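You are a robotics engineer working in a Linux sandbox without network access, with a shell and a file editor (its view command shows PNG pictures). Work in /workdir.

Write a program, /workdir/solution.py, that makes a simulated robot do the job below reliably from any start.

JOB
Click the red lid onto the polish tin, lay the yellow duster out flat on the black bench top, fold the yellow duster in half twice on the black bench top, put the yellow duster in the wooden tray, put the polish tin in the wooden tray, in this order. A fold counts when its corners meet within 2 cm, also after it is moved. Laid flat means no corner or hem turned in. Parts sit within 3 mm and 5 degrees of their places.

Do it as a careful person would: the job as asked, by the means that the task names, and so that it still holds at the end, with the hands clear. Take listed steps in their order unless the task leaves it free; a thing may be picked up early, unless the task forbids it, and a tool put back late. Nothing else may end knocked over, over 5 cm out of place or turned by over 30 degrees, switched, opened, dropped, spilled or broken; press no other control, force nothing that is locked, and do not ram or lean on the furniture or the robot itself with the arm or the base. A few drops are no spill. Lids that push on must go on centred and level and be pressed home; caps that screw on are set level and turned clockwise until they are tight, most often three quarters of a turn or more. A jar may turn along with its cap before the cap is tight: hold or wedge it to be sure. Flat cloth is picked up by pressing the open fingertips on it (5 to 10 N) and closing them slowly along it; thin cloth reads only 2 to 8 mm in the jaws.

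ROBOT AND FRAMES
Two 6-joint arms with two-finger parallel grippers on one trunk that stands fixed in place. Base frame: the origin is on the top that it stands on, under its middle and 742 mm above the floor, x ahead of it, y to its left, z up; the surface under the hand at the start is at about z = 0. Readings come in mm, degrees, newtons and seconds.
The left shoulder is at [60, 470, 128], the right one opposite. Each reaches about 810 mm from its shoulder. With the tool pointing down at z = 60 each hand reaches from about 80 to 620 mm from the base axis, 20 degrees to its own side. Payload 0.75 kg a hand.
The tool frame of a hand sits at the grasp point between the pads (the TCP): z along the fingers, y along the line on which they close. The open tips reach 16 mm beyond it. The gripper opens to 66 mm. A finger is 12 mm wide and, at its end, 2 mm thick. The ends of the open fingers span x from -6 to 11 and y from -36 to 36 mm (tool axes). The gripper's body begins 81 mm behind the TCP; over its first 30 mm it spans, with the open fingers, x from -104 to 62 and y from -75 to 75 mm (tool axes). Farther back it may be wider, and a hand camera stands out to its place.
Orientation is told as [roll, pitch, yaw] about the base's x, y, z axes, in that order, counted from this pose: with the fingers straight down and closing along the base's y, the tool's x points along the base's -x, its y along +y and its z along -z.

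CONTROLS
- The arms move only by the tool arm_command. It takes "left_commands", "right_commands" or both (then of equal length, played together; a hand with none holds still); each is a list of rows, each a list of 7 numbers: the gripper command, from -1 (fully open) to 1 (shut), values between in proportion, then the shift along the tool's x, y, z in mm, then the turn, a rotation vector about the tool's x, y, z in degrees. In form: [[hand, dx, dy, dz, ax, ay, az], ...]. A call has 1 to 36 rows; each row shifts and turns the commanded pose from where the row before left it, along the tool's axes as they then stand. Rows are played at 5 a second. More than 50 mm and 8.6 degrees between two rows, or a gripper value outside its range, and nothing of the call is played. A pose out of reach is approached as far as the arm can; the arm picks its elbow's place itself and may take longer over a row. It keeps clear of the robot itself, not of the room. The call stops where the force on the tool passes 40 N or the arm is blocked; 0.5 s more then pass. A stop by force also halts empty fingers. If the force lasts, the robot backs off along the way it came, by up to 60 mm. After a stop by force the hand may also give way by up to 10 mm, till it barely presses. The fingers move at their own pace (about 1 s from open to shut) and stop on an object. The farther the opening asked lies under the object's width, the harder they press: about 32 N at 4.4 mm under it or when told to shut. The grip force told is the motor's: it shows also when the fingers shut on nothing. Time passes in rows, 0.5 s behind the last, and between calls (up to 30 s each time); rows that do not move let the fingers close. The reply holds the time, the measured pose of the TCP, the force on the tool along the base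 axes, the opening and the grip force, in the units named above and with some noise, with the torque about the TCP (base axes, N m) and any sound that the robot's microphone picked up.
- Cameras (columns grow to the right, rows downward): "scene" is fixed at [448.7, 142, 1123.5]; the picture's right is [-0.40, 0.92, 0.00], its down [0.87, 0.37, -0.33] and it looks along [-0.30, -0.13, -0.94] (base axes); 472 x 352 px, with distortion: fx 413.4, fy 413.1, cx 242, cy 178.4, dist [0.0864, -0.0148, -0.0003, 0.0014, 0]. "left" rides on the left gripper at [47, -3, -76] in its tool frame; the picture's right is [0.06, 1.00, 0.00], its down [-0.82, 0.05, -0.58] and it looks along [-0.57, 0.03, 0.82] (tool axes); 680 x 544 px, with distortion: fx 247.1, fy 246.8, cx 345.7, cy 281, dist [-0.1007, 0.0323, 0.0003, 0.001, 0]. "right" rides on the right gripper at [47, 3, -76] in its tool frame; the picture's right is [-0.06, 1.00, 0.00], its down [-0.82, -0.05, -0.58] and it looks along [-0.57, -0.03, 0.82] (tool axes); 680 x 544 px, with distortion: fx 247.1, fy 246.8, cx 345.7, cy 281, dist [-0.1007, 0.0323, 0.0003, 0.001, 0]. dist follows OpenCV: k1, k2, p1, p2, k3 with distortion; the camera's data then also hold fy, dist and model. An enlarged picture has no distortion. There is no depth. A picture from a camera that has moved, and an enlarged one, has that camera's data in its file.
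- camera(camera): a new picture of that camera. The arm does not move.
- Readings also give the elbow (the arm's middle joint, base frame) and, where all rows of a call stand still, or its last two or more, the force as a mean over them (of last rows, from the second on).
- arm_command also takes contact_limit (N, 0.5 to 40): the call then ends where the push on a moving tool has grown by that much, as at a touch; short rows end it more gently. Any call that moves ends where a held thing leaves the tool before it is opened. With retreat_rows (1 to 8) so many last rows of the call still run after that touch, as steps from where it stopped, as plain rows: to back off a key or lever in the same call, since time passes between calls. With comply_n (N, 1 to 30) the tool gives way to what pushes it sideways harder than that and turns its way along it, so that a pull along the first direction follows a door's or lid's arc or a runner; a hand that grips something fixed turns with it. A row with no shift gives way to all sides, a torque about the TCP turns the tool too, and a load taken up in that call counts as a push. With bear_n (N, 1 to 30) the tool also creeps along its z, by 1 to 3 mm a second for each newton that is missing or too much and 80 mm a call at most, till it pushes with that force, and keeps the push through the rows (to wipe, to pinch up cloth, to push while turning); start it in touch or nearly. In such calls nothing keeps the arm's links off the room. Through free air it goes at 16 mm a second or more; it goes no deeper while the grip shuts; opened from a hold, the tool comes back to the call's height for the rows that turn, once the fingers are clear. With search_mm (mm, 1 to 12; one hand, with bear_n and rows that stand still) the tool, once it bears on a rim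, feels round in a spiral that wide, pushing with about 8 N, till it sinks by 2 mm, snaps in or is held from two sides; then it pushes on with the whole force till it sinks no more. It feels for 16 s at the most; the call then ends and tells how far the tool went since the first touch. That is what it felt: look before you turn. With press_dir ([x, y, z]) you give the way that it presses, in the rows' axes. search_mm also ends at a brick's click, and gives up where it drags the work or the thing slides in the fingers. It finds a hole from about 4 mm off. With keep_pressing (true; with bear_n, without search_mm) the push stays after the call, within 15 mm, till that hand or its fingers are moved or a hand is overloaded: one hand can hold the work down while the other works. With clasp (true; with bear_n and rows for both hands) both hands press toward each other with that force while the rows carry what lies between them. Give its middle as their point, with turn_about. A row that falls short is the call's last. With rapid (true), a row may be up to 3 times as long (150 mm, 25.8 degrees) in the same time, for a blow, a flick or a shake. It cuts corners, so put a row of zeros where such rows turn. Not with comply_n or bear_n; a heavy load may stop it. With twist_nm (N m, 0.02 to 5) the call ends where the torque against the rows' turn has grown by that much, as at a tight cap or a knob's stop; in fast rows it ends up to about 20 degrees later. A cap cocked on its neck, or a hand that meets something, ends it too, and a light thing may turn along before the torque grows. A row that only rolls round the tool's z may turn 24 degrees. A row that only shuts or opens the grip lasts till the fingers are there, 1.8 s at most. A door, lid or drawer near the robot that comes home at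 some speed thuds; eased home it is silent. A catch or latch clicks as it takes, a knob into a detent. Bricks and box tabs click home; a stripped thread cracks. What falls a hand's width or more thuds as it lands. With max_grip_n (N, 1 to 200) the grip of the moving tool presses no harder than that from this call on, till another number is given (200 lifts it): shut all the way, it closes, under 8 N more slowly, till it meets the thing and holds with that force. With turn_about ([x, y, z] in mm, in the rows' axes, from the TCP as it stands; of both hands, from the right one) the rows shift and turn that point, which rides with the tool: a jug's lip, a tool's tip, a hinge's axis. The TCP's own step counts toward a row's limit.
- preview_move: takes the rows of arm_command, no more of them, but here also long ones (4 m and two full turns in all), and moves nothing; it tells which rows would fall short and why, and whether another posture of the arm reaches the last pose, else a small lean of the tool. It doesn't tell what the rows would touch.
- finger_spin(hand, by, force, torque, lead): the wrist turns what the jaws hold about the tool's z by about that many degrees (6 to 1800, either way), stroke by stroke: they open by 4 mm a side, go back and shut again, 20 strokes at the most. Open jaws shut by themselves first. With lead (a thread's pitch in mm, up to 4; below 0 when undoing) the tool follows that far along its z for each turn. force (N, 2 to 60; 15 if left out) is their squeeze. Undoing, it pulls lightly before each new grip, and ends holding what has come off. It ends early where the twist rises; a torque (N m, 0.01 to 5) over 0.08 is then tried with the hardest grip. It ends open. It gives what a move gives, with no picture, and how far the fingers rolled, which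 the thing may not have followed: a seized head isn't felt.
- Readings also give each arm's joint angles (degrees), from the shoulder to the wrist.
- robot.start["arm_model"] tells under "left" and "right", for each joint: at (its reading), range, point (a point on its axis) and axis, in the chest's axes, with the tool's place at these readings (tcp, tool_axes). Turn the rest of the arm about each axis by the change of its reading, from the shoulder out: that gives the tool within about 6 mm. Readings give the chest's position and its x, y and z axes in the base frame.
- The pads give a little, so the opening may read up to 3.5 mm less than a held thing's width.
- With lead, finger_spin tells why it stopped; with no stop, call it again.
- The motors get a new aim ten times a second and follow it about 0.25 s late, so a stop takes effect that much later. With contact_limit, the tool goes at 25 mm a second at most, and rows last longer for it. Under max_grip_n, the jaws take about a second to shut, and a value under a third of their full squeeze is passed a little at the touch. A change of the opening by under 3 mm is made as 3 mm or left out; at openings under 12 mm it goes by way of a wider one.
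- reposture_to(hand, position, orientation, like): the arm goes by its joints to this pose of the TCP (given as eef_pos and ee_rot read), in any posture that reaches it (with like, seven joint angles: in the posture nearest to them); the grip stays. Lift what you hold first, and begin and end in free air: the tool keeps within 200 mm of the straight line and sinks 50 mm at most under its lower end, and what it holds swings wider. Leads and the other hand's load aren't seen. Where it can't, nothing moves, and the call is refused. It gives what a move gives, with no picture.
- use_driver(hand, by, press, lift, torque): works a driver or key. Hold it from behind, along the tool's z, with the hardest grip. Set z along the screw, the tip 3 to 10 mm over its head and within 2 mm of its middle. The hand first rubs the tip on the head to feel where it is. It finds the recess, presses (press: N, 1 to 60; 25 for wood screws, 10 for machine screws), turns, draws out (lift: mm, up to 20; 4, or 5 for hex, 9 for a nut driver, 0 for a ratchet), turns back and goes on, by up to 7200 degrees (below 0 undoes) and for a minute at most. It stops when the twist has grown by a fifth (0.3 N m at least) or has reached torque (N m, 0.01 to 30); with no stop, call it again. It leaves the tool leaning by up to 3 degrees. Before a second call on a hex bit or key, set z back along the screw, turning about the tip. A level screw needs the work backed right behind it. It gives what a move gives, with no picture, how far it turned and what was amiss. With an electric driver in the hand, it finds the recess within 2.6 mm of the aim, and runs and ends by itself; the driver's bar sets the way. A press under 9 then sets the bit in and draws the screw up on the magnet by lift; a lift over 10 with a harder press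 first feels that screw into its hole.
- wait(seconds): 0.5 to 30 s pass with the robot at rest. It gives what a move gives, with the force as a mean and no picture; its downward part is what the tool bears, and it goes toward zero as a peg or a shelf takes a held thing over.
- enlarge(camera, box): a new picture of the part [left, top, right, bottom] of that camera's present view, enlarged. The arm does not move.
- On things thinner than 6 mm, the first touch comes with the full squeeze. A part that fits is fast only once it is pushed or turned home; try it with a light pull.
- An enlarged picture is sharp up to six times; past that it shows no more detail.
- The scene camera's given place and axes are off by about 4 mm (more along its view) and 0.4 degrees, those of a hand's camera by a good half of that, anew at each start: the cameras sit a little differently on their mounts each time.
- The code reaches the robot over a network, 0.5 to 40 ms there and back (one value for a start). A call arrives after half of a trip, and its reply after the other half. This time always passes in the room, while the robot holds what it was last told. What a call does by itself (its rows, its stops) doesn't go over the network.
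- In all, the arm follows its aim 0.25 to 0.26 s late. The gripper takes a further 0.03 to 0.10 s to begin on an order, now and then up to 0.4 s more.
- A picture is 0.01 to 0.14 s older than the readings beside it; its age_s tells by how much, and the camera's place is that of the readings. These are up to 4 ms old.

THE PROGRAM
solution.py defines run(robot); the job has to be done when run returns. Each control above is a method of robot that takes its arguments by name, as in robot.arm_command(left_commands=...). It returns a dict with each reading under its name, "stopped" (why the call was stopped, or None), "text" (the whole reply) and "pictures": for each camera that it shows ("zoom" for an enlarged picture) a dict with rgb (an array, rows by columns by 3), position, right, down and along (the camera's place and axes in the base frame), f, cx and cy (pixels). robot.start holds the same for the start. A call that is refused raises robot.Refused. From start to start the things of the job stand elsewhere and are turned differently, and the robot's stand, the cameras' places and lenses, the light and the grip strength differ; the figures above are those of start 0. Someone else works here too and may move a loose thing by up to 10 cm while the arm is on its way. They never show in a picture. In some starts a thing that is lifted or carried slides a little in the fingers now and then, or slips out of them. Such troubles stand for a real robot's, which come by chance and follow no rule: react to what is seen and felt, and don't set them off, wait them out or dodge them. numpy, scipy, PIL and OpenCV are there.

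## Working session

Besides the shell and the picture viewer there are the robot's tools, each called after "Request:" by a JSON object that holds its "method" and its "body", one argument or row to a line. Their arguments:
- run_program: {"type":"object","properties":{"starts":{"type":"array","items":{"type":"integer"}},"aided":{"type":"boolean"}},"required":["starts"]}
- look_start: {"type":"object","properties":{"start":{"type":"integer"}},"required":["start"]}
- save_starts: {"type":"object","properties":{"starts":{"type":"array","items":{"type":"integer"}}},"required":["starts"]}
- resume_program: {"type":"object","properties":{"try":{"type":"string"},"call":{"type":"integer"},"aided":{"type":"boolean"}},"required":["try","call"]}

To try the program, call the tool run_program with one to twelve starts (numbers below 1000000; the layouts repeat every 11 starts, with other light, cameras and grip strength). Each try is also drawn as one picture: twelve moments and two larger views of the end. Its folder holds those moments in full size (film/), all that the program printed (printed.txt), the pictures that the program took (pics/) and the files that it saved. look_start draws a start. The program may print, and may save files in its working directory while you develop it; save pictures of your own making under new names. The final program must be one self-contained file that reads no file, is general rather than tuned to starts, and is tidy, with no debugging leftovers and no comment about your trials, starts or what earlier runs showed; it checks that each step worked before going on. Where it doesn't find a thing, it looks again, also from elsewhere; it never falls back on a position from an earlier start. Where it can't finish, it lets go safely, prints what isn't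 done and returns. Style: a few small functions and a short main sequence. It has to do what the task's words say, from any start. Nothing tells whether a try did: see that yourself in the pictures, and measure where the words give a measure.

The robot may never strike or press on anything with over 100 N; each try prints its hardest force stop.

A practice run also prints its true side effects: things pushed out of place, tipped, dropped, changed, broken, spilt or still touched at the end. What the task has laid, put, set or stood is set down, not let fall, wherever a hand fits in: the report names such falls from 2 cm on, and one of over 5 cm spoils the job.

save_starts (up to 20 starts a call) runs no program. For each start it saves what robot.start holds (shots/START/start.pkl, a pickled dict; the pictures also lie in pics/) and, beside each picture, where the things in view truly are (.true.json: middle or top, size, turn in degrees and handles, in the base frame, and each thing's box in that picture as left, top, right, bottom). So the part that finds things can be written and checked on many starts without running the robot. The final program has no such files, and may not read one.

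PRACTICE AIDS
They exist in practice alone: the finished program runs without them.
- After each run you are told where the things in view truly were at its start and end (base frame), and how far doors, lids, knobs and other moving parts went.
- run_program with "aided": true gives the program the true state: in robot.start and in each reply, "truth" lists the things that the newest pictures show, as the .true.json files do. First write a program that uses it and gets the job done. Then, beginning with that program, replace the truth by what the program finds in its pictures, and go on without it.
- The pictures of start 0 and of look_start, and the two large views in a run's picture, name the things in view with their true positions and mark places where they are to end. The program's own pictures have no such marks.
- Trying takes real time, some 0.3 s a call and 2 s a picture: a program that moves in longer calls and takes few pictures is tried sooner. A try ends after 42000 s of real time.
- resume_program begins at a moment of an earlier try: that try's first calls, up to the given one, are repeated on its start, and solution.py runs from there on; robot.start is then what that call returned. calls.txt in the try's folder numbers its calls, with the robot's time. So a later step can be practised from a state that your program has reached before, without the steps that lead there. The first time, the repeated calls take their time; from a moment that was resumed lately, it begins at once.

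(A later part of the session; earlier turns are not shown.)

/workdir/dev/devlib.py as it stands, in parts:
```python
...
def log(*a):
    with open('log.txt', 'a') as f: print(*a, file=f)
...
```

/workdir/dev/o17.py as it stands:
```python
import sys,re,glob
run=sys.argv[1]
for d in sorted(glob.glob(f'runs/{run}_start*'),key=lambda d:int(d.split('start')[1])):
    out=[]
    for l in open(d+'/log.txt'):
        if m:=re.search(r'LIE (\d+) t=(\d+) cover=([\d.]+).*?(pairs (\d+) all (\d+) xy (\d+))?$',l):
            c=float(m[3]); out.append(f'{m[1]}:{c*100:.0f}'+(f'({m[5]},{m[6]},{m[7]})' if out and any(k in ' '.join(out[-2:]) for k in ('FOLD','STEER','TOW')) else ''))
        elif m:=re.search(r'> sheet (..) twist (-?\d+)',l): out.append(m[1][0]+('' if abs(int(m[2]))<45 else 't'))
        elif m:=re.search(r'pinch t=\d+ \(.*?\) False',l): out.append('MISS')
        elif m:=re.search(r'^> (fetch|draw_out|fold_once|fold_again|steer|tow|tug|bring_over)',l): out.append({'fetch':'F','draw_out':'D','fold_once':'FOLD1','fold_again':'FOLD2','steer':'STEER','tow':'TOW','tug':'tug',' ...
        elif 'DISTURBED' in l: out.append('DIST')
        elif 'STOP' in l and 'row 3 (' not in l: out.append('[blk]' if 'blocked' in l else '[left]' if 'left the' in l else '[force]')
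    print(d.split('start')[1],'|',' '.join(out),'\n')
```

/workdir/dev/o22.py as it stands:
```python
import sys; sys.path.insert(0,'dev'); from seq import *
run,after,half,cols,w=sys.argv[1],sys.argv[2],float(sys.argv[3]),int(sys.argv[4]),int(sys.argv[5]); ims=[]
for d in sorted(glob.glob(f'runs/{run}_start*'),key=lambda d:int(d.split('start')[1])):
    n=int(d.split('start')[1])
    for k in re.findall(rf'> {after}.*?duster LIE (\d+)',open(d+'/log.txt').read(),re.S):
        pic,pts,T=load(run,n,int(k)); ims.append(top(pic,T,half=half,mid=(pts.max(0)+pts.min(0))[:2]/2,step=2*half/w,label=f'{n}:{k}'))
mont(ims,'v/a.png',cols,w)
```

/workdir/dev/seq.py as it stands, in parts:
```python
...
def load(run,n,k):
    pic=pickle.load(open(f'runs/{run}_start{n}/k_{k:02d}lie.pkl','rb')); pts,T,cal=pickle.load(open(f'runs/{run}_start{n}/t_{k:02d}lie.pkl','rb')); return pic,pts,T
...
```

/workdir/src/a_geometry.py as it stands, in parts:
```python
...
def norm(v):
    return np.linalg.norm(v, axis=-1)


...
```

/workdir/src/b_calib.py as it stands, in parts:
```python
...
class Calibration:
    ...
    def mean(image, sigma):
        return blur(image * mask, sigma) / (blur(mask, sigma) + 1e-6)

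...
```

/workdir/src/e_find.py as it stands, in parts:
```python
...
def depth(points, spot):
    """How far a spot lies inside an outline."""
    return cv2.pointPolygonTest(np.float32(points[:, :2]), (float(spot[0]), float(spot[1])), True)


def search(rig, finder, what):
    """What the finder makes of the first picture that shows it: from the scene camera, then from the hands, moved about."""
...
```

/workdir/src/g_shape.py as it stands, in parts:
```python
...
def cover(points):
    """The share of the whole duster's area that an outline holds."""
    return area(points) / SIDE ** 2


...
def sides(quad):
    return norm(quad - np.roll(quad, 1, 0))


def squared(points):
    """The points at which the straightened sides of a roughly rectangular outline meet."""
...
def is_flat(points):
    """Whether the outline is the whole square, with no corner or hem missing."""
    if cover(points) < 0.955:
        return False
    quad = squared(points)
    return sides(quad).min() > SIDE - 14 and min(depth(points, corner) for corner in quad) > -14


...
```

```bash
cd /workdir; cat > dev/o23.py <<'EOF'
import sys; sys.path.insert(0,'dev'); from seq import *
exec(open('src/i_flatten.py').read())
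np.set_printoptions(precision=0,suppress=True,linewidth=220)
run=sys.argv[1]
for d in sorted(glob.glob(f'runs/{run}_start*'),key=lambda d:int(d.split('start')[1])):
    n=int(d.split('start')[1])
    for f in sorted(glob.glob(d+'/t_*lie.pkl')):
        k=int(f.split('t_')[-1][:2]); pts,T,cal=pickle.load(open(f,'rb'))
        if cover(pts)<0.93 or T is None: continue
        C=np.array(T['own_corners']); q=squared(pts)
        D=np.sort(norm(C[:,None]-C)[np.triu_indices(4,1)])
        print(n,k,f'{cover(pts):.3f}',is_flat(pts),'sides',sides(q),'depth',np.array([depth(pts,c) for c in q]),'| true',D,'z',C[:,2],'top',T['top_z'],'open',T['lies_open'],'x',pts[:,0].min().round(),pts[:,0].max().round())
EOF
python3 dev/o23.py 043; python3 dev/o17.py 043
```

```text
100 6 0.944 False sides [316. 311. 306. 316.] depth [ -5.  -4. -36. -49.] | true [259. 265. 298. 309. 386. 411.] z [1. 1. 5. 4.] top 21.0 open 0.95 x 72.0 387.0
100 8 0.998 True sides [315. 314. 315. 316.] depth [ -2.  -4.  -5. -10.] | true [303. 312. 315. 315. 436. 444.] z [1. 1. 2. 6.] top 9.0 open 0.98 x 68.0 389.0
100 20 0.967 False sides [318. 310. 309. 318.] depth [ -4. -13. -43. -10.] | true [245. 269. 301. 313. 363. 428.] z [1. 1. 1. 1.] top 15.0 open 0.97 x 57.0 380.0
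100 22 0.993 False sides [315. 316. 314. 314.] depth [ -3. -20.  -7.  -6.] | true [290. 291. 307. 316. 406. 444.] z [4. 1. 1. 1.] top 12.0 open 0.99 x 41.0 383.0
100 23 0.994 False sides [315. 316. 314. 314.] depth [ -3. -16.  -7.  -6.] | true [290. 298. 307. 316. 412. 444.] z [4. 1. 1. 1.] top 9.0 open 0.99 x 40.0 383.0
100 24 0.999 False sides [315. 316. 317. 314.] depth [ -2. -15.  -7.  -6.] | true [294. 299. 307. 317. 416. 444.] z [4. 1. 1. 1.] top 9.0 open 1.0 x 30.0 371.0
100 25 0.999 False sides [314. 316. 317. 314.] depth [ -2. -16.  -7.  -5.] | true [294. 299. 307. 316. 415. 444.] z [4. 1. 1. 1.] top 9.0 open 1.0 x 27.0 362.0
100 27 1.008 False sides [316. 317. 317. 316.] depth [ -5. -15.  -4.  -6.] | true [297. 300. 311. 315. 416. 448.] z [1. 3. 1. 1.] top 8.0 open 1.0 x 60.0 378.0
100 28 1.006 False sides [315. 316. 317. 316.] depth [ -5. -14.  -3.  -6.] | true [296. 300. 311. 315. 415. 448.] z [1. 3. 1. 1.] top 8.0 open 1.0 x 50.0 370.0
100 29 1.005 True sides [317. 316. 315. 315.] depth [ -5. -14.  -3.  -5.] | true [294. 299. 313. 315. 415. 448.] z [1. 3. 1. 1.] top 8.0 open 1.0 x 48.0 370.0
100 30 0.997 False sides [318. 312. 313. 318.] depth [ -5. -18.  -4.  -6.] | true [291. 292. 313. 315. 409. 446.] z [1. 3. 1. 1.] top 12.0 open 1.0 x 50.0 369.0
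100 32 1.000 False sides [315. 316. 317. 314.] depth [ -9. -15.  -3.  -9.] | true [296. 297. 302. 314. 410. 444.] z [2. 1. 1. 1.] top 10.0 open 1.0 x 59.0 377.0
101 7 1.008 False sides [320. 319. 316. 315.] depth [ -3. -17.  -9. -12.] | true [292. 299. 306. 311. 412. 441.] z [3. 1. 6. 7.] top 10.0 open 1.0 x 50.0 382.0
101 9 1.006 False sides [318. 317. 316. 314.] depth [-16.  -2. -11.  -6.] | true [298. 299. 301. 309. 408. 444.] z [3. 1. 3. 7.] top 12.0 open 1.0 x 64.0 391.0
101 11 1.011 False sides [319. 318. 316. 316.] depth [-17.  -2. -10. -10.] | true [296. 298. 299. 314. 411. 442.] z [1. 1. 2. 7.] top 10.0 open 1.0 x 65.0 388.0
101 13 1.011 False sides [316. 319. 318. 316.] depth [-10. -17.  -2. -11.] | true [297. 298. 299. 313. 411. 442.] z [1. 1. 3. 6.] top 10.0 open 1.0 x 66.0 386.0
101 14 0.976 False sides [314. 313. 309. 305.] depth [-15.  -1.   1.  -6.] | true [295. 296. 300. 313. 422. 429.] z [1. 1. 3. 6.] top 10.0 open 0.97 x 58.0 377.0
101 15 0.982 True sides [312. 308. 310. 313.] depth [-12.  -1.  -1.  -4.] | true [293. 297. 309. 313. 422. 435.] z [1. 1. 2. 7.] top 10.0 open 0.98 x 61.0 379.0
102 8 0.962 False sides [313. 309. 308. 315.] depth [-34.  -5. -18.  -6.] | true [264. 271. 293. 300. 356. 436.] z [1. 9. 1. 2.] top 14.0 open 0.95 x 85.0 404.0
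102 9 0.981 False sides [314. 316. 316. 310.] depth [ -5. -31.  -5. -18.] | true [270. 280. 297. 299. 367. 439.] z [1. 9. 1. 1.] top 14.0 open 0.98 x 41.0 375.0
102 11 1.002 False sides [316. 317. 315. 316.] depth [ -1. -15.  -9.  -4.] | true [301. 306. 308. 316. 426. 443.] z [1. 4. 1. 1.] top 11.0 open 0.99 x 55.0 382.0
102 12 1.005 False sides [315. 317. 318. 316.] depth [ -2. -15.  -9.  -3.] | true [303. 307. 309. 316. 429. 444.] z [1. 5. 1. 1.] top 11.0 open 1.0 x 39.0 368.0
102 13 1.000 False sides [312. 316. 319. 317.] depth [-12. -16.  -9.  -3.] | true [303. 309. 310. 311. 429. 442.] z [1. 4. 1. 1.] top 11.0 open 1.0 x 26.0 356.0
102 14 0.998 False sides [312. 315. 319. 318.] depth [-21. -16. -10.  -4.] | true [301. 304. 308. 310. 430. 435.] z [1. 4. 1. 1.] top 14.0 open 0.99 x 13.0 345.0
102 16 0.998 False sides [317. 313. 314. 319.] depth [ -2.  -6. -10. -31.] | true [276. 294. 308. 309. 395. 443.] z [1. 1. 1. 1.] top 13.0 open 0.98 x 73.0 394.0
102 18 1.014 True sides [317. 318. 319. 315.] depth [-5. -5. -8. -7.] | true [307. 312. 313. 314. 436. 446.] z [1. 1. 1. 1.] top 9.0 open 1.0 x 68.0 390.0
102 19 1.017 True sides [317. 316. 320. 317.] depth [-5. -4. -6. -7.] | true [311. 312. 313. 314. 439. 446.] z [1. 1. 1. 1.] top 9.0 open 1.0 x 69.0 393.0
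103 10 1.001 True sides [317. 314. 315. 314.] depth [-14.  -1.  -4.  -6.] | true [298. 301. 307. 314. 419. 444.] z [1. 9. 4. 1.] top 9.0 open 0.99 x 64.0 387.0
103 11 1.001 False sides [317. 313. 315. 314.] depth [-14.  -1.  -4.  -6.] | true [297. 301. 307. 314. 418. 443.] z [1. 9. 4. 1.] top 9.0 open 1.0 x 47.0 383.0
103 12 1.001 True sides [317. 314. 316. 313.] depth [-14.  -2.  -4.  -5.] | true [298. 301. 307. 314. 420. 443.] z [1. 9. 4. 1.] top 9.0 open 1.0 x 32.0 381.0
103 24 0.991 True sides [319. 311. 311. 316.] depth [ -8.  -5. -10.  -9.] | true [301. 302. 307. 309. 426. 437.] z [ 5.  1.  7. 10.] top 13.0 open 0.99 x 67.0 391.0
104 16 0.986 False sides [319. 316. 309. 312.] depth [ -5. -31.  -8.  -3.] | true [268. 271. 306. 314. 377. 438.] z [8. 1. 6. 4.] top 13.0 open 0.98 x 34.0 378.0
104 18 0.992 False sides [320. 311. 316. 314.] depth [-35.  -2.  -6.  -6.] | true [271. 276. 307. 313. 376. 444.] z [6. 1. 8. 1.] top 10.0 open 0.99 x 62.0 388.0
104 20 0.993 False sides [316. 319. 313. 316.] depth [-13. -35.  -2. -10.] | true [270. 272. 298. 312. 372. 438.] z [5. 1. 8. 1.] top 10.0 open 0.99 x 70.0 392.0
104 22 0.994 False sides [318. 317. 314. 316.] depth [-13. -34.  -2. -12.] | true [272. 272. 296. 312. 372. 438.] z [5. 1. 7. 1.] top 10.0 open 0.99 x 35.0 380.0
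104 24 0.991 False sides [318. 317. 316. 312.] depth [ -1. -38.  -8.  -6.] | true [265. 273. 307. 315. 376. 440.] z [4. 1. 6. 1.] top 10.0 open 0.99 x 68.0 389.0
104 26 0.991 False sides [318. 316. 316. 315.] depth [-39.  -4. -11.  -4.] | true [266. 274. 304. 312. 370. 442.] z [4. 1. 5. 1.] top 10.0 open 0.98 x 63.0 386.0
104 28 1.004 True sides [316. 317. 316. 316.] depth [ -7.  -3. -10. -11.] | true [300. 308. 311. 312. 434. 437.] z [5. 1. 5. 1.] top 10.0 open 0.99 x 66.0 388.0
104 29 1.005 True sides [316. 315. 315. 317.] depth [-6. -4. -5. -6.] | true [306. 310. 314. 315. 438. 442.] z [5. 1. 5. 1.] top 10.0 open 1.0 x 71.0 390.0
105 7 1.002 True sides [320. 318. 310. 312.] depth [ -2. -14.  -2.  -7.] | true [295. 298. 308. 318. 421. 441.] z [9. 1. 1. 1.] top 9.0 open 1.0 x 64.0 387.0
105 8 1.002 True sides [320. 318. 310. 312.] depth [ -2. -14.  -2.  -7.] | true [295. 298. 308. 318. 421. 441.] z [9. 1. 1. 1.] top 9.0 open 1.0 x 65.0 387.0
105 9 1.002 True sides [320. 318. 310. 312.] depth [ -2. -14.  -2.  -8.] | true [295. 298. 308. 318. 421. 441.] z [9. 1. 1. 1.] top 9.0 open 1.0 x 64.0 387.0
105 10 1.002 True sides [320. 318. 310. 312.] depth [ -2. -14.  -2.  -8.] | true [295. 298. 308. 318. 421. 441.] z [9. 1. 1. 1.] top 9.0 open 1.0 x 64.0 388.0
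105 23 0.949 False sides [310. 292. 315. 318.] depth [-10. -19. -10.  -2.] | true [258. 288. 297. 308. 389. 422.] z [ 1.  2. 18.  7.] top 22.0 open 0.94 x 68.0 386.0
105 24 0.937 False sides [310. 276. 315. 326.] depth [-10.  -9. -15.  -2.] | true [252. 295. 296. 309. 389. 423.] z [ 7.  2. 18.  7.] top 26.0 open 0.94 x 45.0 369.0
105 25 0.934 False sides [310. 274. 316. 327.] depth [ -9. -11. -16.  -2.] | true [249. 295. 296. 310. 388. 422.] z [ 7.  2. 18.  7.] top 26.0 open 0.94 x 45.0 369.0
105 26 0.935 False sides [311. 274. 315. 327.] depth [-10.  -9. -16.  -3.] | true [249. 296. 297. 310. 389. 422.] z [ 5.  2. 18.  7.] top 24.0 open 0.93 x 45.0 369.0
105 28 1.000 True sides [314. 316. 315. 316.] depth [ -5.  -3. -11. -11.] | true [297. 309. 312. 313. 430. 441.] z [1. 1. 1. 7.] top 11.0 open 0.99 x 66.0 383.0
105 29 1.008 True sides [317. 316. 315. 316.] depth [-8. -4. -3. -5.] | true [308. 311. 313. 314. 436. 445.] z [1. 1. 2. 7.] top 10.0 open 1.0 x 70.0 390.0
105 30 1.008 True sides [317. 316. 315. 316.] depth [-8. -5. -3. -6.] | true [308. 312. 313. 314. 436. 446.] z [1. 2. 2. 7.] top 10.0 open 1.0 x 70.0 395.0
105 31 1.009 True sides [317. 316. 316. 315.] depth [-8. -5. -3. -5.] | true [308. 313. 313. 315. 436. 447.] z [1. 2. 1. 7.] top 11.0 open 1.0 x 73.0 396.0
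106 9 0.948 False sides [295. 308. 317. 314.] depth [-16. -17.  -5. -13.] | true [285. 300. 302. 311. 420. 426.] z [1. 4. 1. 1.] top 18.0 open 0.94 x 84.0 401.0
106 10 0.988 False sides [311. 316. 316. 310.] depth [ -7.  -3.  -3. -15.] | true [304. 312. 313. 313. 436. 442.] z [1. 3. 1. 2.] top 9.0 open 0.98 x 80.0 398.0
106 11 0.983 False sides [314. 312. 314. 315.] depth [-31.  -8.  -3.  -3.] | true [306. 310. 313. 314. 436. 443.] z [2. 3. 1. 2.] top 10.0 open 0.99 x 88.0 405.0
106 12 0.940 False sides [304. 304. 316. 318.] depth [-47.  -5.  -7. -17.] | true [274. 302. 308. 308. 417. 426.] z [1. 3. 1. 1.] top 16.0 open 0.96 x 147.0 482.0
106 13 0.985 True sides [312. 308. 315. 317.] depth [-13.  -2.  -3. -13.] | true [292. 308. 309. 314. 431. 434.] z [2. 4. 1. 1.] top 12.0 open 0.98 x 67.0 383.0
106 14 0.999 True sides [314. 311. 315. 316.] depth [-1. -1. -5. -2.] | true [312. 312. 312. 317. 441. 445.] z [2. 4. 1. 1.] top 8.0 open 1.0 x 71.0 388.0
106 24 0.968 False sides [311. 311. 313. 314.] depth [-18.  -5.  -8. -20.] | true [262. 295. 302. 303. 409. 413.] z [1. 1. 3. 1.] top 16.0 open 0.96 x 68.0 383.0
106 26 0.982 False sides [317. 309. 313. 317.] depth [ -9.  -6.  -3. -20.] | true [292. 308. 308. 309. 420. 441.] z [1. 1. 3. 1.] top 15.0 open 0.99 x 68.0 386.0
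106 27 0.995 True sides [319. 310. 313. 317.] depth [ -8.  -4.  -2. -12.] | true [304. 308. 311. 313. 435. 439.] z [1. 1. 4. 1.] top 12.0 open 0.99 x 67.0 383.0
106 28 1.001 True sides [315. 313. 314. 318.] depth [-4. -2. -9. -3.] | true [308. 311. 312. 315. 436. 445.] z [2. 1. 3. 1.] top 11.0 open 1.0 x 67.0 384.0
106 29 1.002 True sides [314. 313. 316. 318.] depth [-4. -2. -9. -3.] | true [307. 311. 313. 314. 436. 445.] z [2. 1. 4. 1.] top 11.0 open 1.0 x 68.0 387.0
107 11 0.999 True sides [318. 313. 311. 316.] depth [-10.  -0. -11.  -6.] | true [304. 307. 308. 312. 426. 445.] z [1. 1. 3. 8.] top 10.0 open 0.99 x 64.0 386.0
107 12 0.996 True sides [315. 315. 312. 311.] depth [-6.  0. -3. -4.] | true [309. 309. 312. 314. 439. 441.] z [1. 2. 3. 7.] top 8.0 open 0.99 x 62.0 379.0
108 11 0.979 False sides [313. 320. 313. 307.] depth [-11. -13.  -2. -18.] | true [279. 294. 299. 301. 384. 443.] z [1. 1. 9. 1.] top 15.0 open 0.97 x 68.0 386.0
108 13 0.991 True sides [315. 312. 313. 314.] depth [-2. -5. -8. -6.] | true [304. 304. 315. 317. 432. 444.] z [1. 1. 8. 1.] top 9.0 open 0.98 x 67.0 387.0
108 14 1.001 True sides [314. 311. 316. 317.] depth [-1. -5. -7. -4.] | true [309. 311. 313. 317. 440. 444.] z [1. 1. 8. 1.] top 8.0 open 1.0 x 67.0 388.0
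108 28 0.951 False sides [313. 316. 304. 307.] depth [ -2. -38.  -2.  -8.] | true [268. 283. 303. 310. 374. 444.] z [ 6. 12.  7.  1.] top 12.0 open 0.95 x 47.0 382.0
108 30 0.977 False sides [318. 317. 307. 311.] depth [ -3. -34.  -8. -10.] | true [278. 286. 297. 313. 390. 439.] z [6. 8. 2. 1.] top 10.0 open 0.98 x 34.0 380.0
109 9 1.004 True sides [319. 316. 311. 316.] depth [-2. -1. -8. -7.] | true [303. 310. 314. 317. 440. 440.] z [6. 1. 3. 3.] top 8.0 open 1.0 x 67.0 385.0
110 13 0.986 True sides [312. 308. 314. 318.] depth [-5. -4. -8. -7.] | true [300. 311. 311. 311. 432. 440.] z [1. 1. 4. 1.] top 11.0 open 0.98 x 68.0 390.0
110 14 1.000 True sides [315. 314. 316. 314.] depth [-4. -4. -6. -6.] | true [310. 311. 312. 313. 440. 441.] z [1. 1. 5. 1.] top 9.0 open 1.0 x 65.0 388.0
117 9 0.951 False sides [275. 319. 323. 316.] depth [-4. -4. -9. -6.] | true [245. 306. 317. 317. 388. 445.] z [4. 1. 1. 1.] top 17.0 open 0.95 x 119.0 438.0
117 10 0.953 False sides [275. 319. 325. 317.] depth [ -3.  -4. -10.  -6.] | true [244. 306. 317. 317. 387. 445.] z [4. 1. 1. 1.] top 17.0 open 0.95 x 107.0 430.0
117 11 0.954 False sides [277. 320. 326. 313.] depth [ -4.  -4. -10.  -6.] | true [247. 303. 318. 318. 389. 444.] z [3. 2. 1. 1.] top 18.0 open 0.95 x 103.0 428.0
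117 12 0.958 False sides [277. 320. 330. 314.] depth [ -4.  -4. -14.  -6.] | true [248. 302. 317. 318. 389. 445.] z [3. 2. 1. 1.] top 20.0 open 0.95 x 101.0 424.0
117 13 0.951 False sides [311. 312. 290. 319.] depth [-13.  -9.  -4. -22.] | true [279. 280. 287. 293. 368. 435.] z [1. 1. 1. 1.] top 16.0 open 0.95 x 150.0 485.0
117 14 0.990 False sides [315. 309. 316. 319.] depth [ -9. -23.  -4. -22.] | true [285. 285. 292. 297. 375. 441.] z [1. 1. 1. 1.] top 12.0 open 0.99 x 44.0 381.0
117 15 0.960 False sides [310. 313. 317. 313.] depth [-12. -21.  -5. -47.] | true [261. 267. 284. 292. 332. 441.] z [1. 1. 1. 1.] top 24.0 open 0.96 x 50.0 382.0
117 16 0.942 False sides [305. 308. 313. 316.] depth [-41.  -9.  -6. -10.] | true [248. 263. 302. 311. 347. 437.] z [2. 1. 2. 8.] top 19.0 open 0.93 x 135.0 461.0
117 17 0.984 False sides [316. 312. 315. 317.] depth [-42.  -3.  -2.  -5.] | true [258. 272. 314. 315. 363. 448.] z [1. 1. 2. 4.] top 12.0 open 0.98 x 67.0 387.0
117 18 0.973 False sides [310. 306. 316. 320.] depth [-29. -12.  -5. -11.] | true [263. 264. 311. 312. 386. 423.] z [3. 1. 1. 1.] top 14.0 open 0.96 x 152.0 491.0
117 19 0.999 True sides [313. 313. 317. 318.] depth [-12.  -7.  -4. -10.] | true [293. 303. 313. 317. 429. 438.] z [1. 1. 1. 1.] top 15.0 open 0.98 x 65.0 388.0
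117 20 1.009 True sides [316. 318. 315. 316.] depth [-6. -7. -3. -6.] | true [309. 310. 311. 315. 435. 446.] z [1. 1. 1. 1.] top 9.0 open 1.0 x 66.0 389.0
100 | 1:19 2:19 F 3:41 - MISS 4:40 - 5:59 + 6:94 *t 7:81 tug 8:100 FOLD1 9:50(12,315,315) FOLD2 10:26(30,32,32) 11:26(30,32,32) - 12:26 D MISS 13:26 - 14:24 D 15:31 tug [force] 16:40 - 17:62 +t 18:84 *t 19:80 tug 20:97 *t 21:80 tug 22:99 tug 23:99 tug 24:100 tug 25:100 *t 26:78 tug 27:101 tug 28:101 tug 29:100 tug 30:100 * 31:80 tug 32:100 tug 

101 | 1:16 2:16 F 3:41 D 4:42 - 5:79 * 6:80 tug 7:101 *t 8:79 tug 9:101 * 10:84 tug 11:101 * 12:86 tug 13:101 tug 14:98 tug 15:98 FOLD1 16:49(13,315,315) FOLD2 17:25(9,15,15) STEER 18:25(9,13,13) TOW 19:26(12,19,18) 20:26(12,19,18) 21:26 22:26 

102 | 1:7 2:7 F 3:30 + 4:40 D 5:46 tug [force] 6:54 tug 7:54 - 8:96 tug 9:98 *t 10:80 tug 11:100 tug 12:100 tug 13:100 tug 14:100 * 15:86 tug 16:100 *t 17:83 tug 18:101 tug 19:102 FOLD1 20:50(16,315,315) FOLD2 21:26(12,24,23) STEER 22:26(12,24,22) TOW 23:24(18,24,23) 24:24(18,24,23) 25:24 26:24 

103 | 1:12 2:12 F 3:26 D 4:34 - 5:49 + 6:34 -t 7:78 tug 8:80 *t 9:78 tug 10:100 tug 11:100 tug 12:100 FOLD1 13:49(19,315,315) FOLD2 14:26(30,45,43) 15:27(30,45,43) -t 16:31 D 17:32 - 18:49 +t 19:60 - 20:61 tug 21:63 -t 22:91 * 23:79 tug 24:99 FOLD1 25:50(27,310,310) FOLD2 26:30(19,155,155) 27:31(19,155,155) - 28:29 D 29:34 - 

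104 | 1:17 2:17 F 3:24 + 4:26 D 5:30 + 6:52 -t 7:61 tug 8:63 -t 9:56 D MISS 10:56 D 11:42 -t 12:53 -t MISS 13:53 -t 14:87 *t 15:70 tug 16:99 *t 17:73 tug 18:99 * 19:85 tug 20:99 * 21:86 tug 22:99 *t 23:78 tug 24:99 *t 25:79 tug 26:99 * 27:85 tug 28:100 tug 29:100 FOLD1 30:50(11,314,314) FOLD2 31:26(25,81,80) 

105 | 1:17 2:16 F 3:25 + 4:71 tug 5:87 *t 6:58 tug [force] 7:100 tug 8:100 tug 9:100 tug 10:100 FOLD1 11:50(11,315,315) FOLD2 12:26(11,13,13) STEER 13:26(11,13,13) TOW 14:25(11,23,22) 15:25(11,23,22) OVER 16:18 + 17:20 - 18:22 D 19:22 D 20:46 + 21:81 - [blk] 22:93 tug 23:95 tug 24:94 tug 25:93 tug 26:94 * 27:85 tug 28:100 tug 29:101 tug 30:101 tug 31:101 FOLD1 32:50(13,321,321) FOLD2 33:29(19,98,98) 34:29(19,98,98) - 35:24 D 

106 | 1:22 2:21 F 3:26 + 4:34 D 5:29 + 6:60 - 7:66 tug 8:74 -t 9:95 tug 10:99 tug 11:98 *t 12:94 tug 13:98 tug 14:100 FOLD1 15:50(18,320,320) FOLD2 16:30(85,121,121) 17:30(85,121,121) - [left] 18:30 D 19:44 + 20:69 -t MISS 21:68 -t 22:88 * 23:91 tug 24:97 *t 25:92 tug 26:98 tug 27:100 tug 28:100 tug 29:100 FOLD1 30:50(12,316,316) FOLD2 31:25(14,22,22) STEER 32:25(14,21,21) TOW 33:26(19,24,24) 

107 | 1:19 2:18 F 3:33 + 4:21 - DIST 5:35 D 6:43 + 7:57 tug 8:65 - 9:88 *t 10:77 tug 11:100 tug 12:100 FOLD1 13:51(12,313,313) FOLD2 14:25(13,18,11) STEER 15:25(13,18,11) TOW 16:26(9,25,19) 17:27(9,25,19) OVER 18:25 D 19:29 + 20:30 tug 21:32 - 22:46 -t 23:52 -t 24:51 -t 25:50 + 

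108 | 1:14 2:14 F 3:31 + 4:36 D MISS 5:38 D 6:33 + 7:38 tug 8:61 + 9:90 *t 10:78 tug 11:98 *t 12:76 tug 13:99 tug 14:100 FOLD1 15:48(21,316,316) FOLD2 16:24(17,22,22) STEER 17:25(17,21,21) TOW 18:24(31,33,32) 19:25(31,33,32) OVER 20:24 - 21:23 D 22:35 - DIST 23:38 -t 24:43 + 25:53 -t MISS 26:53 -t 27:90 tug 28:95 * 29:79 tug 30:98 *t 

109 | 1:15 2:14 F 3:22 D 4:48 tug [force] 5:53 tug [force] 6:57 + 7:83 *t 8:81 tug 9:100 FOLD1 10:50(11,316,316) FOLD2 11:25(12,17,17) STEER 12:25(13,18,17) TOW 13:26(20,21,21) 14:26(20,21,21) 15:26 16:26 

110 | 1:15 2:17 F [force] 3:19 D 4:34 D 5:34 tug 6:34 - 7:47 -t 8:67 -t 9:64 + 10:71 -t 11:86 * 12:78 tug 13:99 tug 14:100 FOLD1 15:49(8,316,316) FOLD2 16:27(19,30,30) 17:27(19,30,30) - 18:25 D 19:22 tug 20:23 D 21:27 D 22:48 + 23:40 - 24:41 + 25:34 D 26:36 - 27:44 -t DIST 28:43 +t 

117 | 1:22 2:22 F 3:25 D 4:47 tug 5:52 +t 6:84 tug 7:89 *t 8:90 tug [force] 9:95 tug [force] 10:95 tug 11:95 tug 12:96 *t 13:95 tug 14:99 *t MISS 15:96 *t 16:94 tug 17:98 *t 18:97 tug 19:100 tug 20:101 FOLD1 21:50(12,318,318) FOLD2 22:25(13,16,16) STEER 23:25(13,16,16) TOW 24:23(11,21,21) 25:23(11,21,21) 26:23 27:23 
```

```bash
cd /workdir; python3 dev/o21.py 043; for r in 030 031 032 033 034 035 036 037 038 039 040 041 042; do for d in runs/${r}_*; do echo $d $(stat -c '%w' $d | cut -c1-19) $(stat -c '%y' $d/printed.txt 2>/dev/null| cut -c12-19) $(tail -1 $d/calls.txt | cut -c1-60); done; done
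```

```text
100 9 F1 w ['2.7', '2.1'] | near pair: hang [8. 3. 0.] end [ 6. 10.  1.] | far pair: hang [-2.  1.  8.] end [2. 5. 0.] | open edge y [154. 164. 165. 170.]
100 10     F2 w ['2.9', '3.9'] layers bottom-up [-5. -8.  2.] [-8. -7. -0.] [-0. 22. -0.] [14. -7. -0.] hang z [26. 25. 38. 18.]
101 16 F1 w ['2.4', '2.0'] | near pair: hang [-1.  4. -3.] end [-2. 13.  2.] | far pair: hang [12.  6. 26.] end [10.  4.  0.] | open edge y [149. 162. 167. 171.]
101 17     F2 w ['2.4', '3.1'] layers bottom-up [-1. -2.  1.] [-3.  1.  0.] [ 2.  8. -1.] [ 2. -7.  0.] hang z [22. 30. 27. 27.]
101 19     TOW w ['3.1'] layers [-1.  0.  0.] [-3.  7.  2.] [-1.  2.  2.] [  4. -10.  -4.]
102 20 F1 w ['2.3', '2.3'] | near pair: hang [ 10.  -4. -11.] end [ 2. 16.  0.] | far pair: hang [ 1. 12.  9.] end [ 2. -2.  1.] | open edge y [142. 158. 170. 168.]
102 21     F2 w ['2.8', '4.7'] layers bottom-up [ 3. -2. -2.] [-5.  4. -2.] [-4. 10. -1.] [  5. -11.   6.] hang z [25. 32. 36. 26.]
102 23     TOW w ['3.6'] layers [ 3.  1. -4.] [-3.  8. -3.] [-5.  4.  1.] [  4. -14.   5.]
103 13 F1 w ['2.2', '2.5'] | near pair: hang [ 1. 11. -3.] end [-1. 10.  0.] | far pair: hang [ 8. -1. 21.] end [17. -8.  2.] | open edge y [155. 165. 167. 159.]
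103 14     F2 w ['3.6', '3.4'] layers bottom-up [ 5.  8. -0.] [-24.  12.   5.] [ 8. -5.  1.] [ 10. -15.  -5.] hang z [27. 51. 27. 22.]
103 25 F1 w ['2.2', '1.7'] | near pair: hang [ 6. 14. -6.] end [12. 24.  5.] | far pair: hang [ 0. 28. 14.] end [ 1. -3.  2.] | open edge y [146. 170. 170. 167.]
103 26     F2 w ['3.6', '2.2'] layers bottom-up [ 39. -69.   6.] [-32.  57.  -8.] [-33.  68.  -3.] [ 26. -55.   6.] hang z [-48.  41.  34. -38.]
104 30 F1 w ['1.7', '2.9'] | near pair: hang [ 1.  3. -2.] end [-2.  8.  4.] | far pair: hang [ 2.  5. 10.] end [6. 8. 4.] | open edge y [165. 173. 174. 182.]
104 31     F2 w ['3.2', '2.3'] layers bottom-up [ 16. -32.   0.] [-20.  40.  -4.] [-10.  19.   4.] [ 14. -26.  -0.] hang z [-6. 40. 36.  9.]
105 11 F1 w ['2.3', '2.3'] | near pair: hang [-13.   7.  10.] end [-10.   4.   0.] | far pair: hang [-4. -1. 10.] end [1. 7. 1.] | open edge y [149. 153. 173. 180.]
105 12     F2 w ['3.3', '4.0'] layers bottom-up [ 1. -2. -1.] [-4.  8. -1.] [ 2. -2.  1.] [ 0. -4.  1.] hang z [25. 27. 31. 25.]
105 14     TOW w ['3.0'] layers [-0.  2. -1.] [-7. 12. -1.] [ 5. -8.  1.] [ 3. -6.  0.]
105 32 F1 w ['2.0', '2.0'] | near pair: hang [-8. 14.  2.] end [-9.  8.  6.] | far pair: hang [-14.  -2.  12.] end [-6.  3.  0.] | open edge y [155. 163. 175. 178.]
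105 33     F2 w ['3.3', '2.3'] layers bottom-up [ 19. -44.  -3.] [-23.  45.  -0.] [-16.  28.   5.] [ 21. -28.  -1.] hang z [-25.  26.  29. -26.]
106 15 F1 w ['2.1', '2.1'] | near pair: hang [-6.  8.  1.] end [-8. 14.  7.] | far pair: hang [-8.  2.  7.] end [-3.  6.  0.] | open edge y [152. 166. 167. 173.]
106 16     F2 w ['3.8', '2.4'] layers bottom-up [-34. -38.  -1.] [-10.  52.  -1.] [-5. 42.  1.] [ 49. -54.   1.] hang z [ 1. 22. 24.  1.]
106 30 F1 w ['2.1', '2.1'] | near pair: hang [-7.  1. -1.] end [-7.  6.  0.] | far pair: hang [-9. 12.  5.] end [-1. 11.  5.] | open edge y [154. 160. 151. 162.]
106 31     F2 w ['3.0', '4.3'] layers bottom-up [ -7. -10.   0.] [-10.   4.  -1.] [6. 1. 1.] [10.  4. -1.] hang z [28. 24. 29. 21.]
106 33     TOW w ['2.4'] layers [-5. -6. -0.] [-10.  12.   0.] [ 6. -5.  2.] [ 9. -2. -2.]
107 13 F1 w ['2.0', '2.0'] | near pair: hang [ 1. 11.  0.] end [-1.  5. 11.] | far pair: hang [-2.  8. 12.] end [-1.  1.  7.] | open edge y [163. 168. 172. 173.]
107 14     F2 w ['3.1', '3.7'] layers bottom-up [-3. -0. -4.] [-5.  3. -6.] [ 4.  2. 10.] [ 4. -4. -2.] hang z [22. 27. 28. 24.]
107 16     TOW w ['7.1'] layers [-4.  4. -4.] [-6.  9. -7.] [ 6. -6. 10.] [ 4. -7.  1.]
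108 15 F1 w ['2.2', '2.4'] | near pair: hang [-4.  4.  5.] end [-5.  6.  0.] | far pair: hang [-17.   5.   5.] end [ 0. 21. -1.] | open edge y [157. 163. 151. 172.]
108 16     F2 w ['3.5', '3.5'] layers bottom-up [ 5. -7. -1.] [-7. 11. -1.] [ 0. -4.  2.] [ 1. -1.  0.] hang z [22. 26. 29. 23.]
108 18     TOW w ['3.5'] layers [ 2. -8. -1.] [-6. 22. -1.] [ -0. -10.   3.] [ 4. -6. -0.]
109 10 F1 w ['2.2', '2.2'] | near pair: hang [-3.  4. -1.] end [ 4. 10.  2.] | far pair: hang [-8. 12.  8.] end [-3.  8.  4.] | open edge y [160. 170. 172. 180.]
109 11     F2 w ['2.8', '3.2'] layers bottom-up [  0. -10.  -1.] [-6.  6. -2.] [4. 4. 4.] [ 2. -0. -2.] hang z [20. 23. 29. 21.]
109 13     TOW w ['3.0'] layers [ 2. -4. -1.] [-4. 15. -3.] [ 2. -4.  4.] [-0. -6.  0.]
110 15 F1 w ['2.9', '2.2'] | near pair: hang [-4.  2.  1.] end [-4.  7.  1.] | far pair: hang [3. 4. 9.] end [ 2. -1.  4.] | open edge y [154. 161. 175. 174.]
110 16     F2 w ['3.5', '4.4'] layers bottom-up [ 3. -4.  0.] [ 0. -2. -2.] [-11.  14.  -2.] [ 8. -9.  3.] hang z [20. 25. 42. 21.]
117 21 F1 w ['2.0', '2.0'] | near pair: hang [-4.  0.  3.] end [-2.  7.  0.] | far pair: hang [-11.   3.   3.] end [-5. 11.  0.] | open edge y [158. 165. 158. 169.]
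117 22     F2 w ['1.9', '3.4'] layers bottom-up [ 4. -4. -2.] [-6.  8. -1.] [-0. -2.  2.] [ 4. -2.  0.] hang z [21. 21. 24. 22.]
117 24     TOW w ['3.1'] layers [ 4. -8. -2.] [-4. 11.  4.] [-3.  1. -0.] [ 4. -4. -0.]
[-2. 10.  3.  1.  5.  2. -2.  5. -0. -3.  6. 11.] [6. 5. 3. 6. 7. 2. 6. 5. 5. 8. 7. 6.]
runs/030_start6 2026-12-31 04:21:22 04:21:23 295 356.2 s camera
runs/031_start6 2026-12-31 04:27:30 04:27:31 285 348.0 s camera
runs/032_start6 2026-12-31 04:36:16 04:36:16 316 382.3 s camera
runs/033_start6 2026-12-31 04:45:06 04:45:06 294 361.2 s camera
runs/034_start6 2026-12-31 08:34:14 08:34:14 335 411.9 s camera
runs/035_start0 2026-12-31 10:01:31 11:23:27 411 668.3 s arm_command
runs/035_start1 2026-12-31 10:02:13 11:22:47 406 659.9 s arm_command
runs/035_start10 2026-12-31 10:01:32 11:17:58 405 666.1 s arm_command
runs/035_start16 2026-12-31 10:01:32 11:19:00 396 655.4 s arm_command
runs/035_start2 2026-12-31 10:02:11 11:20:18 416 665.1 s arm_command
runs/035_start3 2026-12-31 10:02:13 11:19:54 408 666.3 s arm_command
runs/035_start4 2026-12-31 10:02:10 11:18:51 410 675.5 s arm_command
runs/035_start5 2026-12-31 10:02:11 11:23:30 416 654.6 s arm_command
runs/035_start6 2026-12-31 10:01:31 11:17:20 429 665.0 s arm_command
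runs/035_start7 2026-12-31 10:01:30 11:18:34 438 673.0 s arm_command
runs/035_start8 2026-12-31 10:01:31 11:18:48 423 669.7 s arm_command
runs/035_start9 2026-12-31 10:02:11 11:15:22 401 647.1 s arm_command
runs/036_start6 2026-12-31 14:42:51 14:42:52 272 325.7 s camera
runs/037_start6 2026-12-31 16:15:48 16:15:49 290 358.8 s camera
runs/038_start0 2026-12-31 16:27:20 18:42:39 618 953.9 s arm_command
runs/038_start1 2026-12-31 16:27:00 18:28:45 609 974.8 s arm_command
runs/038_start10 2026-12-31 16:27:19 18:38:48 583 963.7 s arm_command
runs/038_start16 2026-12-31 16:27:19 18:46:38 592 977.0 s arm_command
runs/038_start2 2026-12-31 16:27:19 18:34:55 625 972.9 s arm_command
runs/038_start3 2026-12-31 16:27:00 18:18:55 655 958.7 s arm_command
runs/038_start4 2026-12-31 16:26:59 18:26:25 626 972.1 s arm_command
runs/038_start5 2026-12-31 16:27:00 18:30:53 600 975.9 s arm_command
runs/038_start6 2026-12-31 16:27:00 18:33:15 617 977.4 s arm_command
runs/038_start7 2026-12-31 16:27:20 18:38:01 595 983.0 s arm_command
runs/038_start8 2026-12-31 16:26:59 18:22:58 608 958.6 s arm_command
runs/038_start9 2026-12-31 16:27:19 18:30:49 590 954.8 s arm_command
runs/039_start6 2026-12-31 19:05:51 19:05:51 311 384.0 s camera
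runs/040_start6 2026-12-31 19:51:07 19:51:07 296 359.6 s camera
runs/041_start6 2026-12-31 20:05:20 20:05:21 413 523.0 s camera
runs/042_start6 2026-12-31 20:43:21 20:43:21 357 423.9 s camera
```

```bash
cd /workdir; cat > dev/o24.py <<'EOF'
import sys,re,glob,json,numpy as np
np.set_printoptions(precision=0,suppress=True,linewidth=200)
def C(l): return np.array(json.loads(re.search(r'(\[\[.*?\]\]) open',l)[1]),float)
for run in sys.argv[1:]:
  for d in sorted(glob.glob(f'runs/{run}_start*'),key=lambda d:int(d.split('start')[1])):
    n=int(d.split('start')[1]); s=np.array([1,1 if n%11==7 else -1,1]); L=open(d+'/log.txt').read().splitlines(); last=None; stage=None
    for l in L:
        if l.startswith('> fold_once'):
            c=last*s; rear=np.argsort(c[:,0])[:2]; front=np.argsort(c[:,0])[2:]
            tf,tn=rear[np.argsort(c[rear,1])]; bf,bn=front[np.argsort(c[front,1])]
        elif l.startswith('> tow'): stage=4; c=last*s; m=c.mean(0); print(n,'straddle' if n%3==0 else 'scoop'); print('   before',*[c[i]-m for i in (bf,tf,tn,bn)],m)
        elif 'duster ' in l and '[[' in l:
            if 'LIE' in l: last=C(l)
            if stage==4: c=C(l)*s; m=c.mean(0); print('  ',l.split()[1].ljust(6),*[c[i]-m for i in (bf,tf,tn,bn)],m)
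            if 'LIE' in l: stage=None
        elif stage==4 and ('tray' in l or 'shut' in l or 'towed' in l): print('      ',l.strip()[:110])
EOF
python3 dev/o24.py 043; python3 dev/o22.py 043 tow 130 4 480
```

```text
101 scoop
   before [-0. -2.  1.] [-3. -1.  0.] [-1.  8. -1.] [ 5. -4. -1.] [310. 152.   6.]
       shut t=536 left tip=[250.1   7.6   5. ] z=[0.03, -0.07, -1.0] F=[-3.5, 9.4, 10.2] w=6.3 q=[-68.4  32.4  83.2  
   shut   [ 0. -2.  1.] [-3. -0.  0.] [-2.  8. -1.] [ 5. -4. -1.] [310. 154.   6.]
       towed t=543 left tip=[120.1 275.   20.5] z=[0.02, -0.03, -1.0] F=[3.0, -4.1, 0.0] w=3.1 q=[ -74.4  -16.9  148.
   towed  [-1.  0.  0.] [-3.  7.  2.] [0. 2. 2.] [  4. -10.  -5.] [ 246. -147.   16.]
   LIE    [-1.  0.  0.] [-3.  7.  2.] [-1.  2.  2.] [  4. -10.  -4.] [ 247. -146.   14.]
102 straddle
   before [ 4. -2. -2.] [-6.  2. -2.] [-6.  8. -2.] [  8. -10.   6.] [336. 116.   4.]
       shut t=602 left tip=[230.8  36.7   3.1] z=[0.02, -0.01, -1.0] F=[0.5, 2.0, 8.1] w=3.6 q=[-71.2  28.   91.4   4
   shut   [ 3. -1. -1.] [-5.  3. -2.] [-5.  8. -1.] [  7. -10.   5.] [335. 106.   3.]
       towed t=609 left tip=[ 53.1 280.6  21.1] z=[0.01, -0.02, -1.0] F=[1.4, -0.9, 1.9] w=3.5 q=[-96.9 -20.5 150.7  
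   towed  [ 4.  1. -3.] [-3.  8. -3.] [-4.  4.  1.] [  4. -14.   5.] [ 197. -172.   14.]
   LIE    [ 3.  1. -4.] [-3.  8. -3.] [-5.  4.  1.] [  4. -14.   5.] [ 197. -172.   14.]
105 straddle
   before [ 2. -1. -1.] [-6.  6. -1.] [ 4. -1.  1.] [ 2. -4.  2.] [290. 141.   2.]
       shut t=387 left tip=[209.5  31.7   2.7] z=[0.03, -0.01, -1.0] F=[-0.4, 4.8, 7.8] w=3.0 q=[-71.2  28.5  90.5   
   shut   [ 2. -1. -1.] [-7.  7. -1.] [ 4. -2.  2.] [ 2. -3.  1.] [294. 130.   2.]
       towed t=394 left tip=[ 55.5 288.4  19.1] z=[0.01, -0.03, -1.0] F=[1.6, -1.2, 3.7] w=3.0 q=[-91.8 -21.2 152.1  
   towed  [-0.  3. -0.] [-8. 12. -0.] [ 6. -8.  0.] [ 2. -6.  0.] [ 196. -166.    8.]
   LIE    [-0.  2. -1.] [-7. 12. -1.] [ 5. -8.  1.] [ 3. -6.  0.] [ 196. -164.    8.]
106 scoop
   before [ -5. -10.   0.] [-10.   2.  -1.] [6. 2. 2.] [ 9.  6. -1.] [395.  90.   2.]
       shut t=954 right tip=[304.2 -57.    1.6] z=[0.04, 0.06, -1.0] F=[-4.0, -6.8, 11.5] w=5.1 q=[ 59.   29.2  89.4 
   shut   [ -6. -10.   0.] [-10.   2.  -1.] [6. 2. 2.] [10.  6. -1.] [396.  88.   2.]
       towed t=960 right tip=[ 147.6 -295.6   20. ] z=[0.01, 0.03, -1.0] F=[4.6, 4.2, -1.0] w=2.4 q=[ 62.5 -19.5 149.
   towed  [-5. -6.  0.] [-11.  12.   0.] [ 6. -4.  1.] [ 9. -2. -2.] [ 265. -162.    9.]
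   LIE    [-5. -6. -0.] [-10.  12.   0.] [ 6. -5.  2.] [ 9. -2. -2.] [ 265. -161.    8.]
107 scoop
   before [-2. -2. -4.] [-6.  1. -6.] [ 4.  3. 10.] [ 4. -3. -2.] [360. 127.   6.]
       shut t=585 left tip=[272.9  23.2   4.4] z=[0.04, -0.06, -1.0] F=[-2.4, 7.6, 10.8] w=8.5 q=[-65.1  31.5  84.7  
   shut   [-3. -1. -2.] [-6.  2. -6.] [ 4.  1. 10.] [ 5. -3. -2.] [361. 126.   6.]
       towed t=592 left tip=[116.4 273.5  23.1] z=[0.01, -0.03, -1.0] F=[2.5, -5.0, -0.5] w=6.5 q=[-75.2 -17.3 147.7 
   towed  [-4.  4. -5.] [-6.  9. -7.] [ 6. -7. 10.] [ 4. -7.  1.] [ 236. -136.   14.]
   LIE    [-4.  4. -4.] [-6.  9. -7.] [ 6. -6. 10.] [ 4. -7.  1.] [ 236. -136.   14.]
108 straddle
   before [ 4. -7. -4.] [-8. 10. -0.] [ 2. -4.  4.] [2. 0. 2.] [416.  85.   2.]
       shut t=541 left tip=[297.4  57.4   3.8] z=[0.03, -0.0, -1.0] F=[0.1, 3.2, 7.9] w=5.7 q=[-60.1  30.8  86.1  -0.
   shut   [ 4. -7. -4.] [-8. 11. -0.] [ 0. -3.  4.] [ 2. -0.  0.] [414.  78.   2.]
       towed t=548 left tip=[ 97.3 267.3  20.4] z=[0.02, -0.02, -1.0] F=[0.7, 0.3, 1.7] w=3.5 q=[-79.8 -15.6 147.1  -
   towed  [ 2. -7. -2.] [-6. 22.  2.] [-0. -9.  2.] [ 4. -5. -2.] [ 252. -171.   10.]
   LIE    [ 2. -8. -1.] [-6. 22. -1.] [ -0. -10.   3.] [ 4. -6. -0.] [ 252. -170.    8.]
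109 scoop
   before [  2. -10.  -1.] [-7.  5. -2.] [4. 4. 4.] [ 2.  0. -2.] [365.  90.   3.]
       shut t=402 left tip=[267.5  52.    5.2] z=[0.04, -0.06, -1.0] F=[-4.3, 5.9, 9.8] w=3.8 q=[-62.7  27.3  91.8  -
   shut   [  2. -10.  -1.] [-6.  6. -2.] [4. 4. 4.] [ 2.  0. -2.] [368.  88.   3.]
       towed t=408 left tip=[ 98.7 290.2  20.4] z=[0.01, -0.03, -1.0] F=[2.0, -2.9, -0.4] w=3.0 q=[-76.5 -20.6 151.  
   towed  [ 2. -4. -1.] [-4. 14. -3.] [ 2. -5.  4.] [-0. -6.  0.] [ 234. -178.   10.]
   LIE    [ 2. -4. -1.] [-4. 15. -3.] [ 2. -4.  4.] [-0. -6.  0.] [ 234. -178.   10.]
117 straddle
   before [ 5. -3. -2.] [-8.  7. -2.] [-0. -2.  2.] [ 4. -2.  0.] [411.  80.   2.]
       shut t=653 right tip=[305.9 -65.1   0.5] z=[0.02, 0.01, -1.0] F=[0.7, -1.1, 7.4] w=3.1 q=[58.4 30.2 87.7  0.5 
   shut   [ 5. -3. -2.] [-7.  7. -2.] [-4. -1.  1.] [ 5. -2.  2.] [408.  72.   3.]
       towed t=660 right tip=[ 137.2 -299.2   21.4] z=[0.02, 0.03, -1.0] F=[2.2, 2.9, -0.1] w=2.9 q=[ 65.2 -21.5 151.
   towed  [ 4. -8. -3.] [-4. 12.  3.] [-4.  1. -1.] [ 4. -4.  0.] [ 286. -208.   10.]
   LIE    [ 4. -8. -2.] [-4. 11.  4.] [-3.  1. -0.] [ 4. -4. -0.] [ 286. -208.   10.]
```

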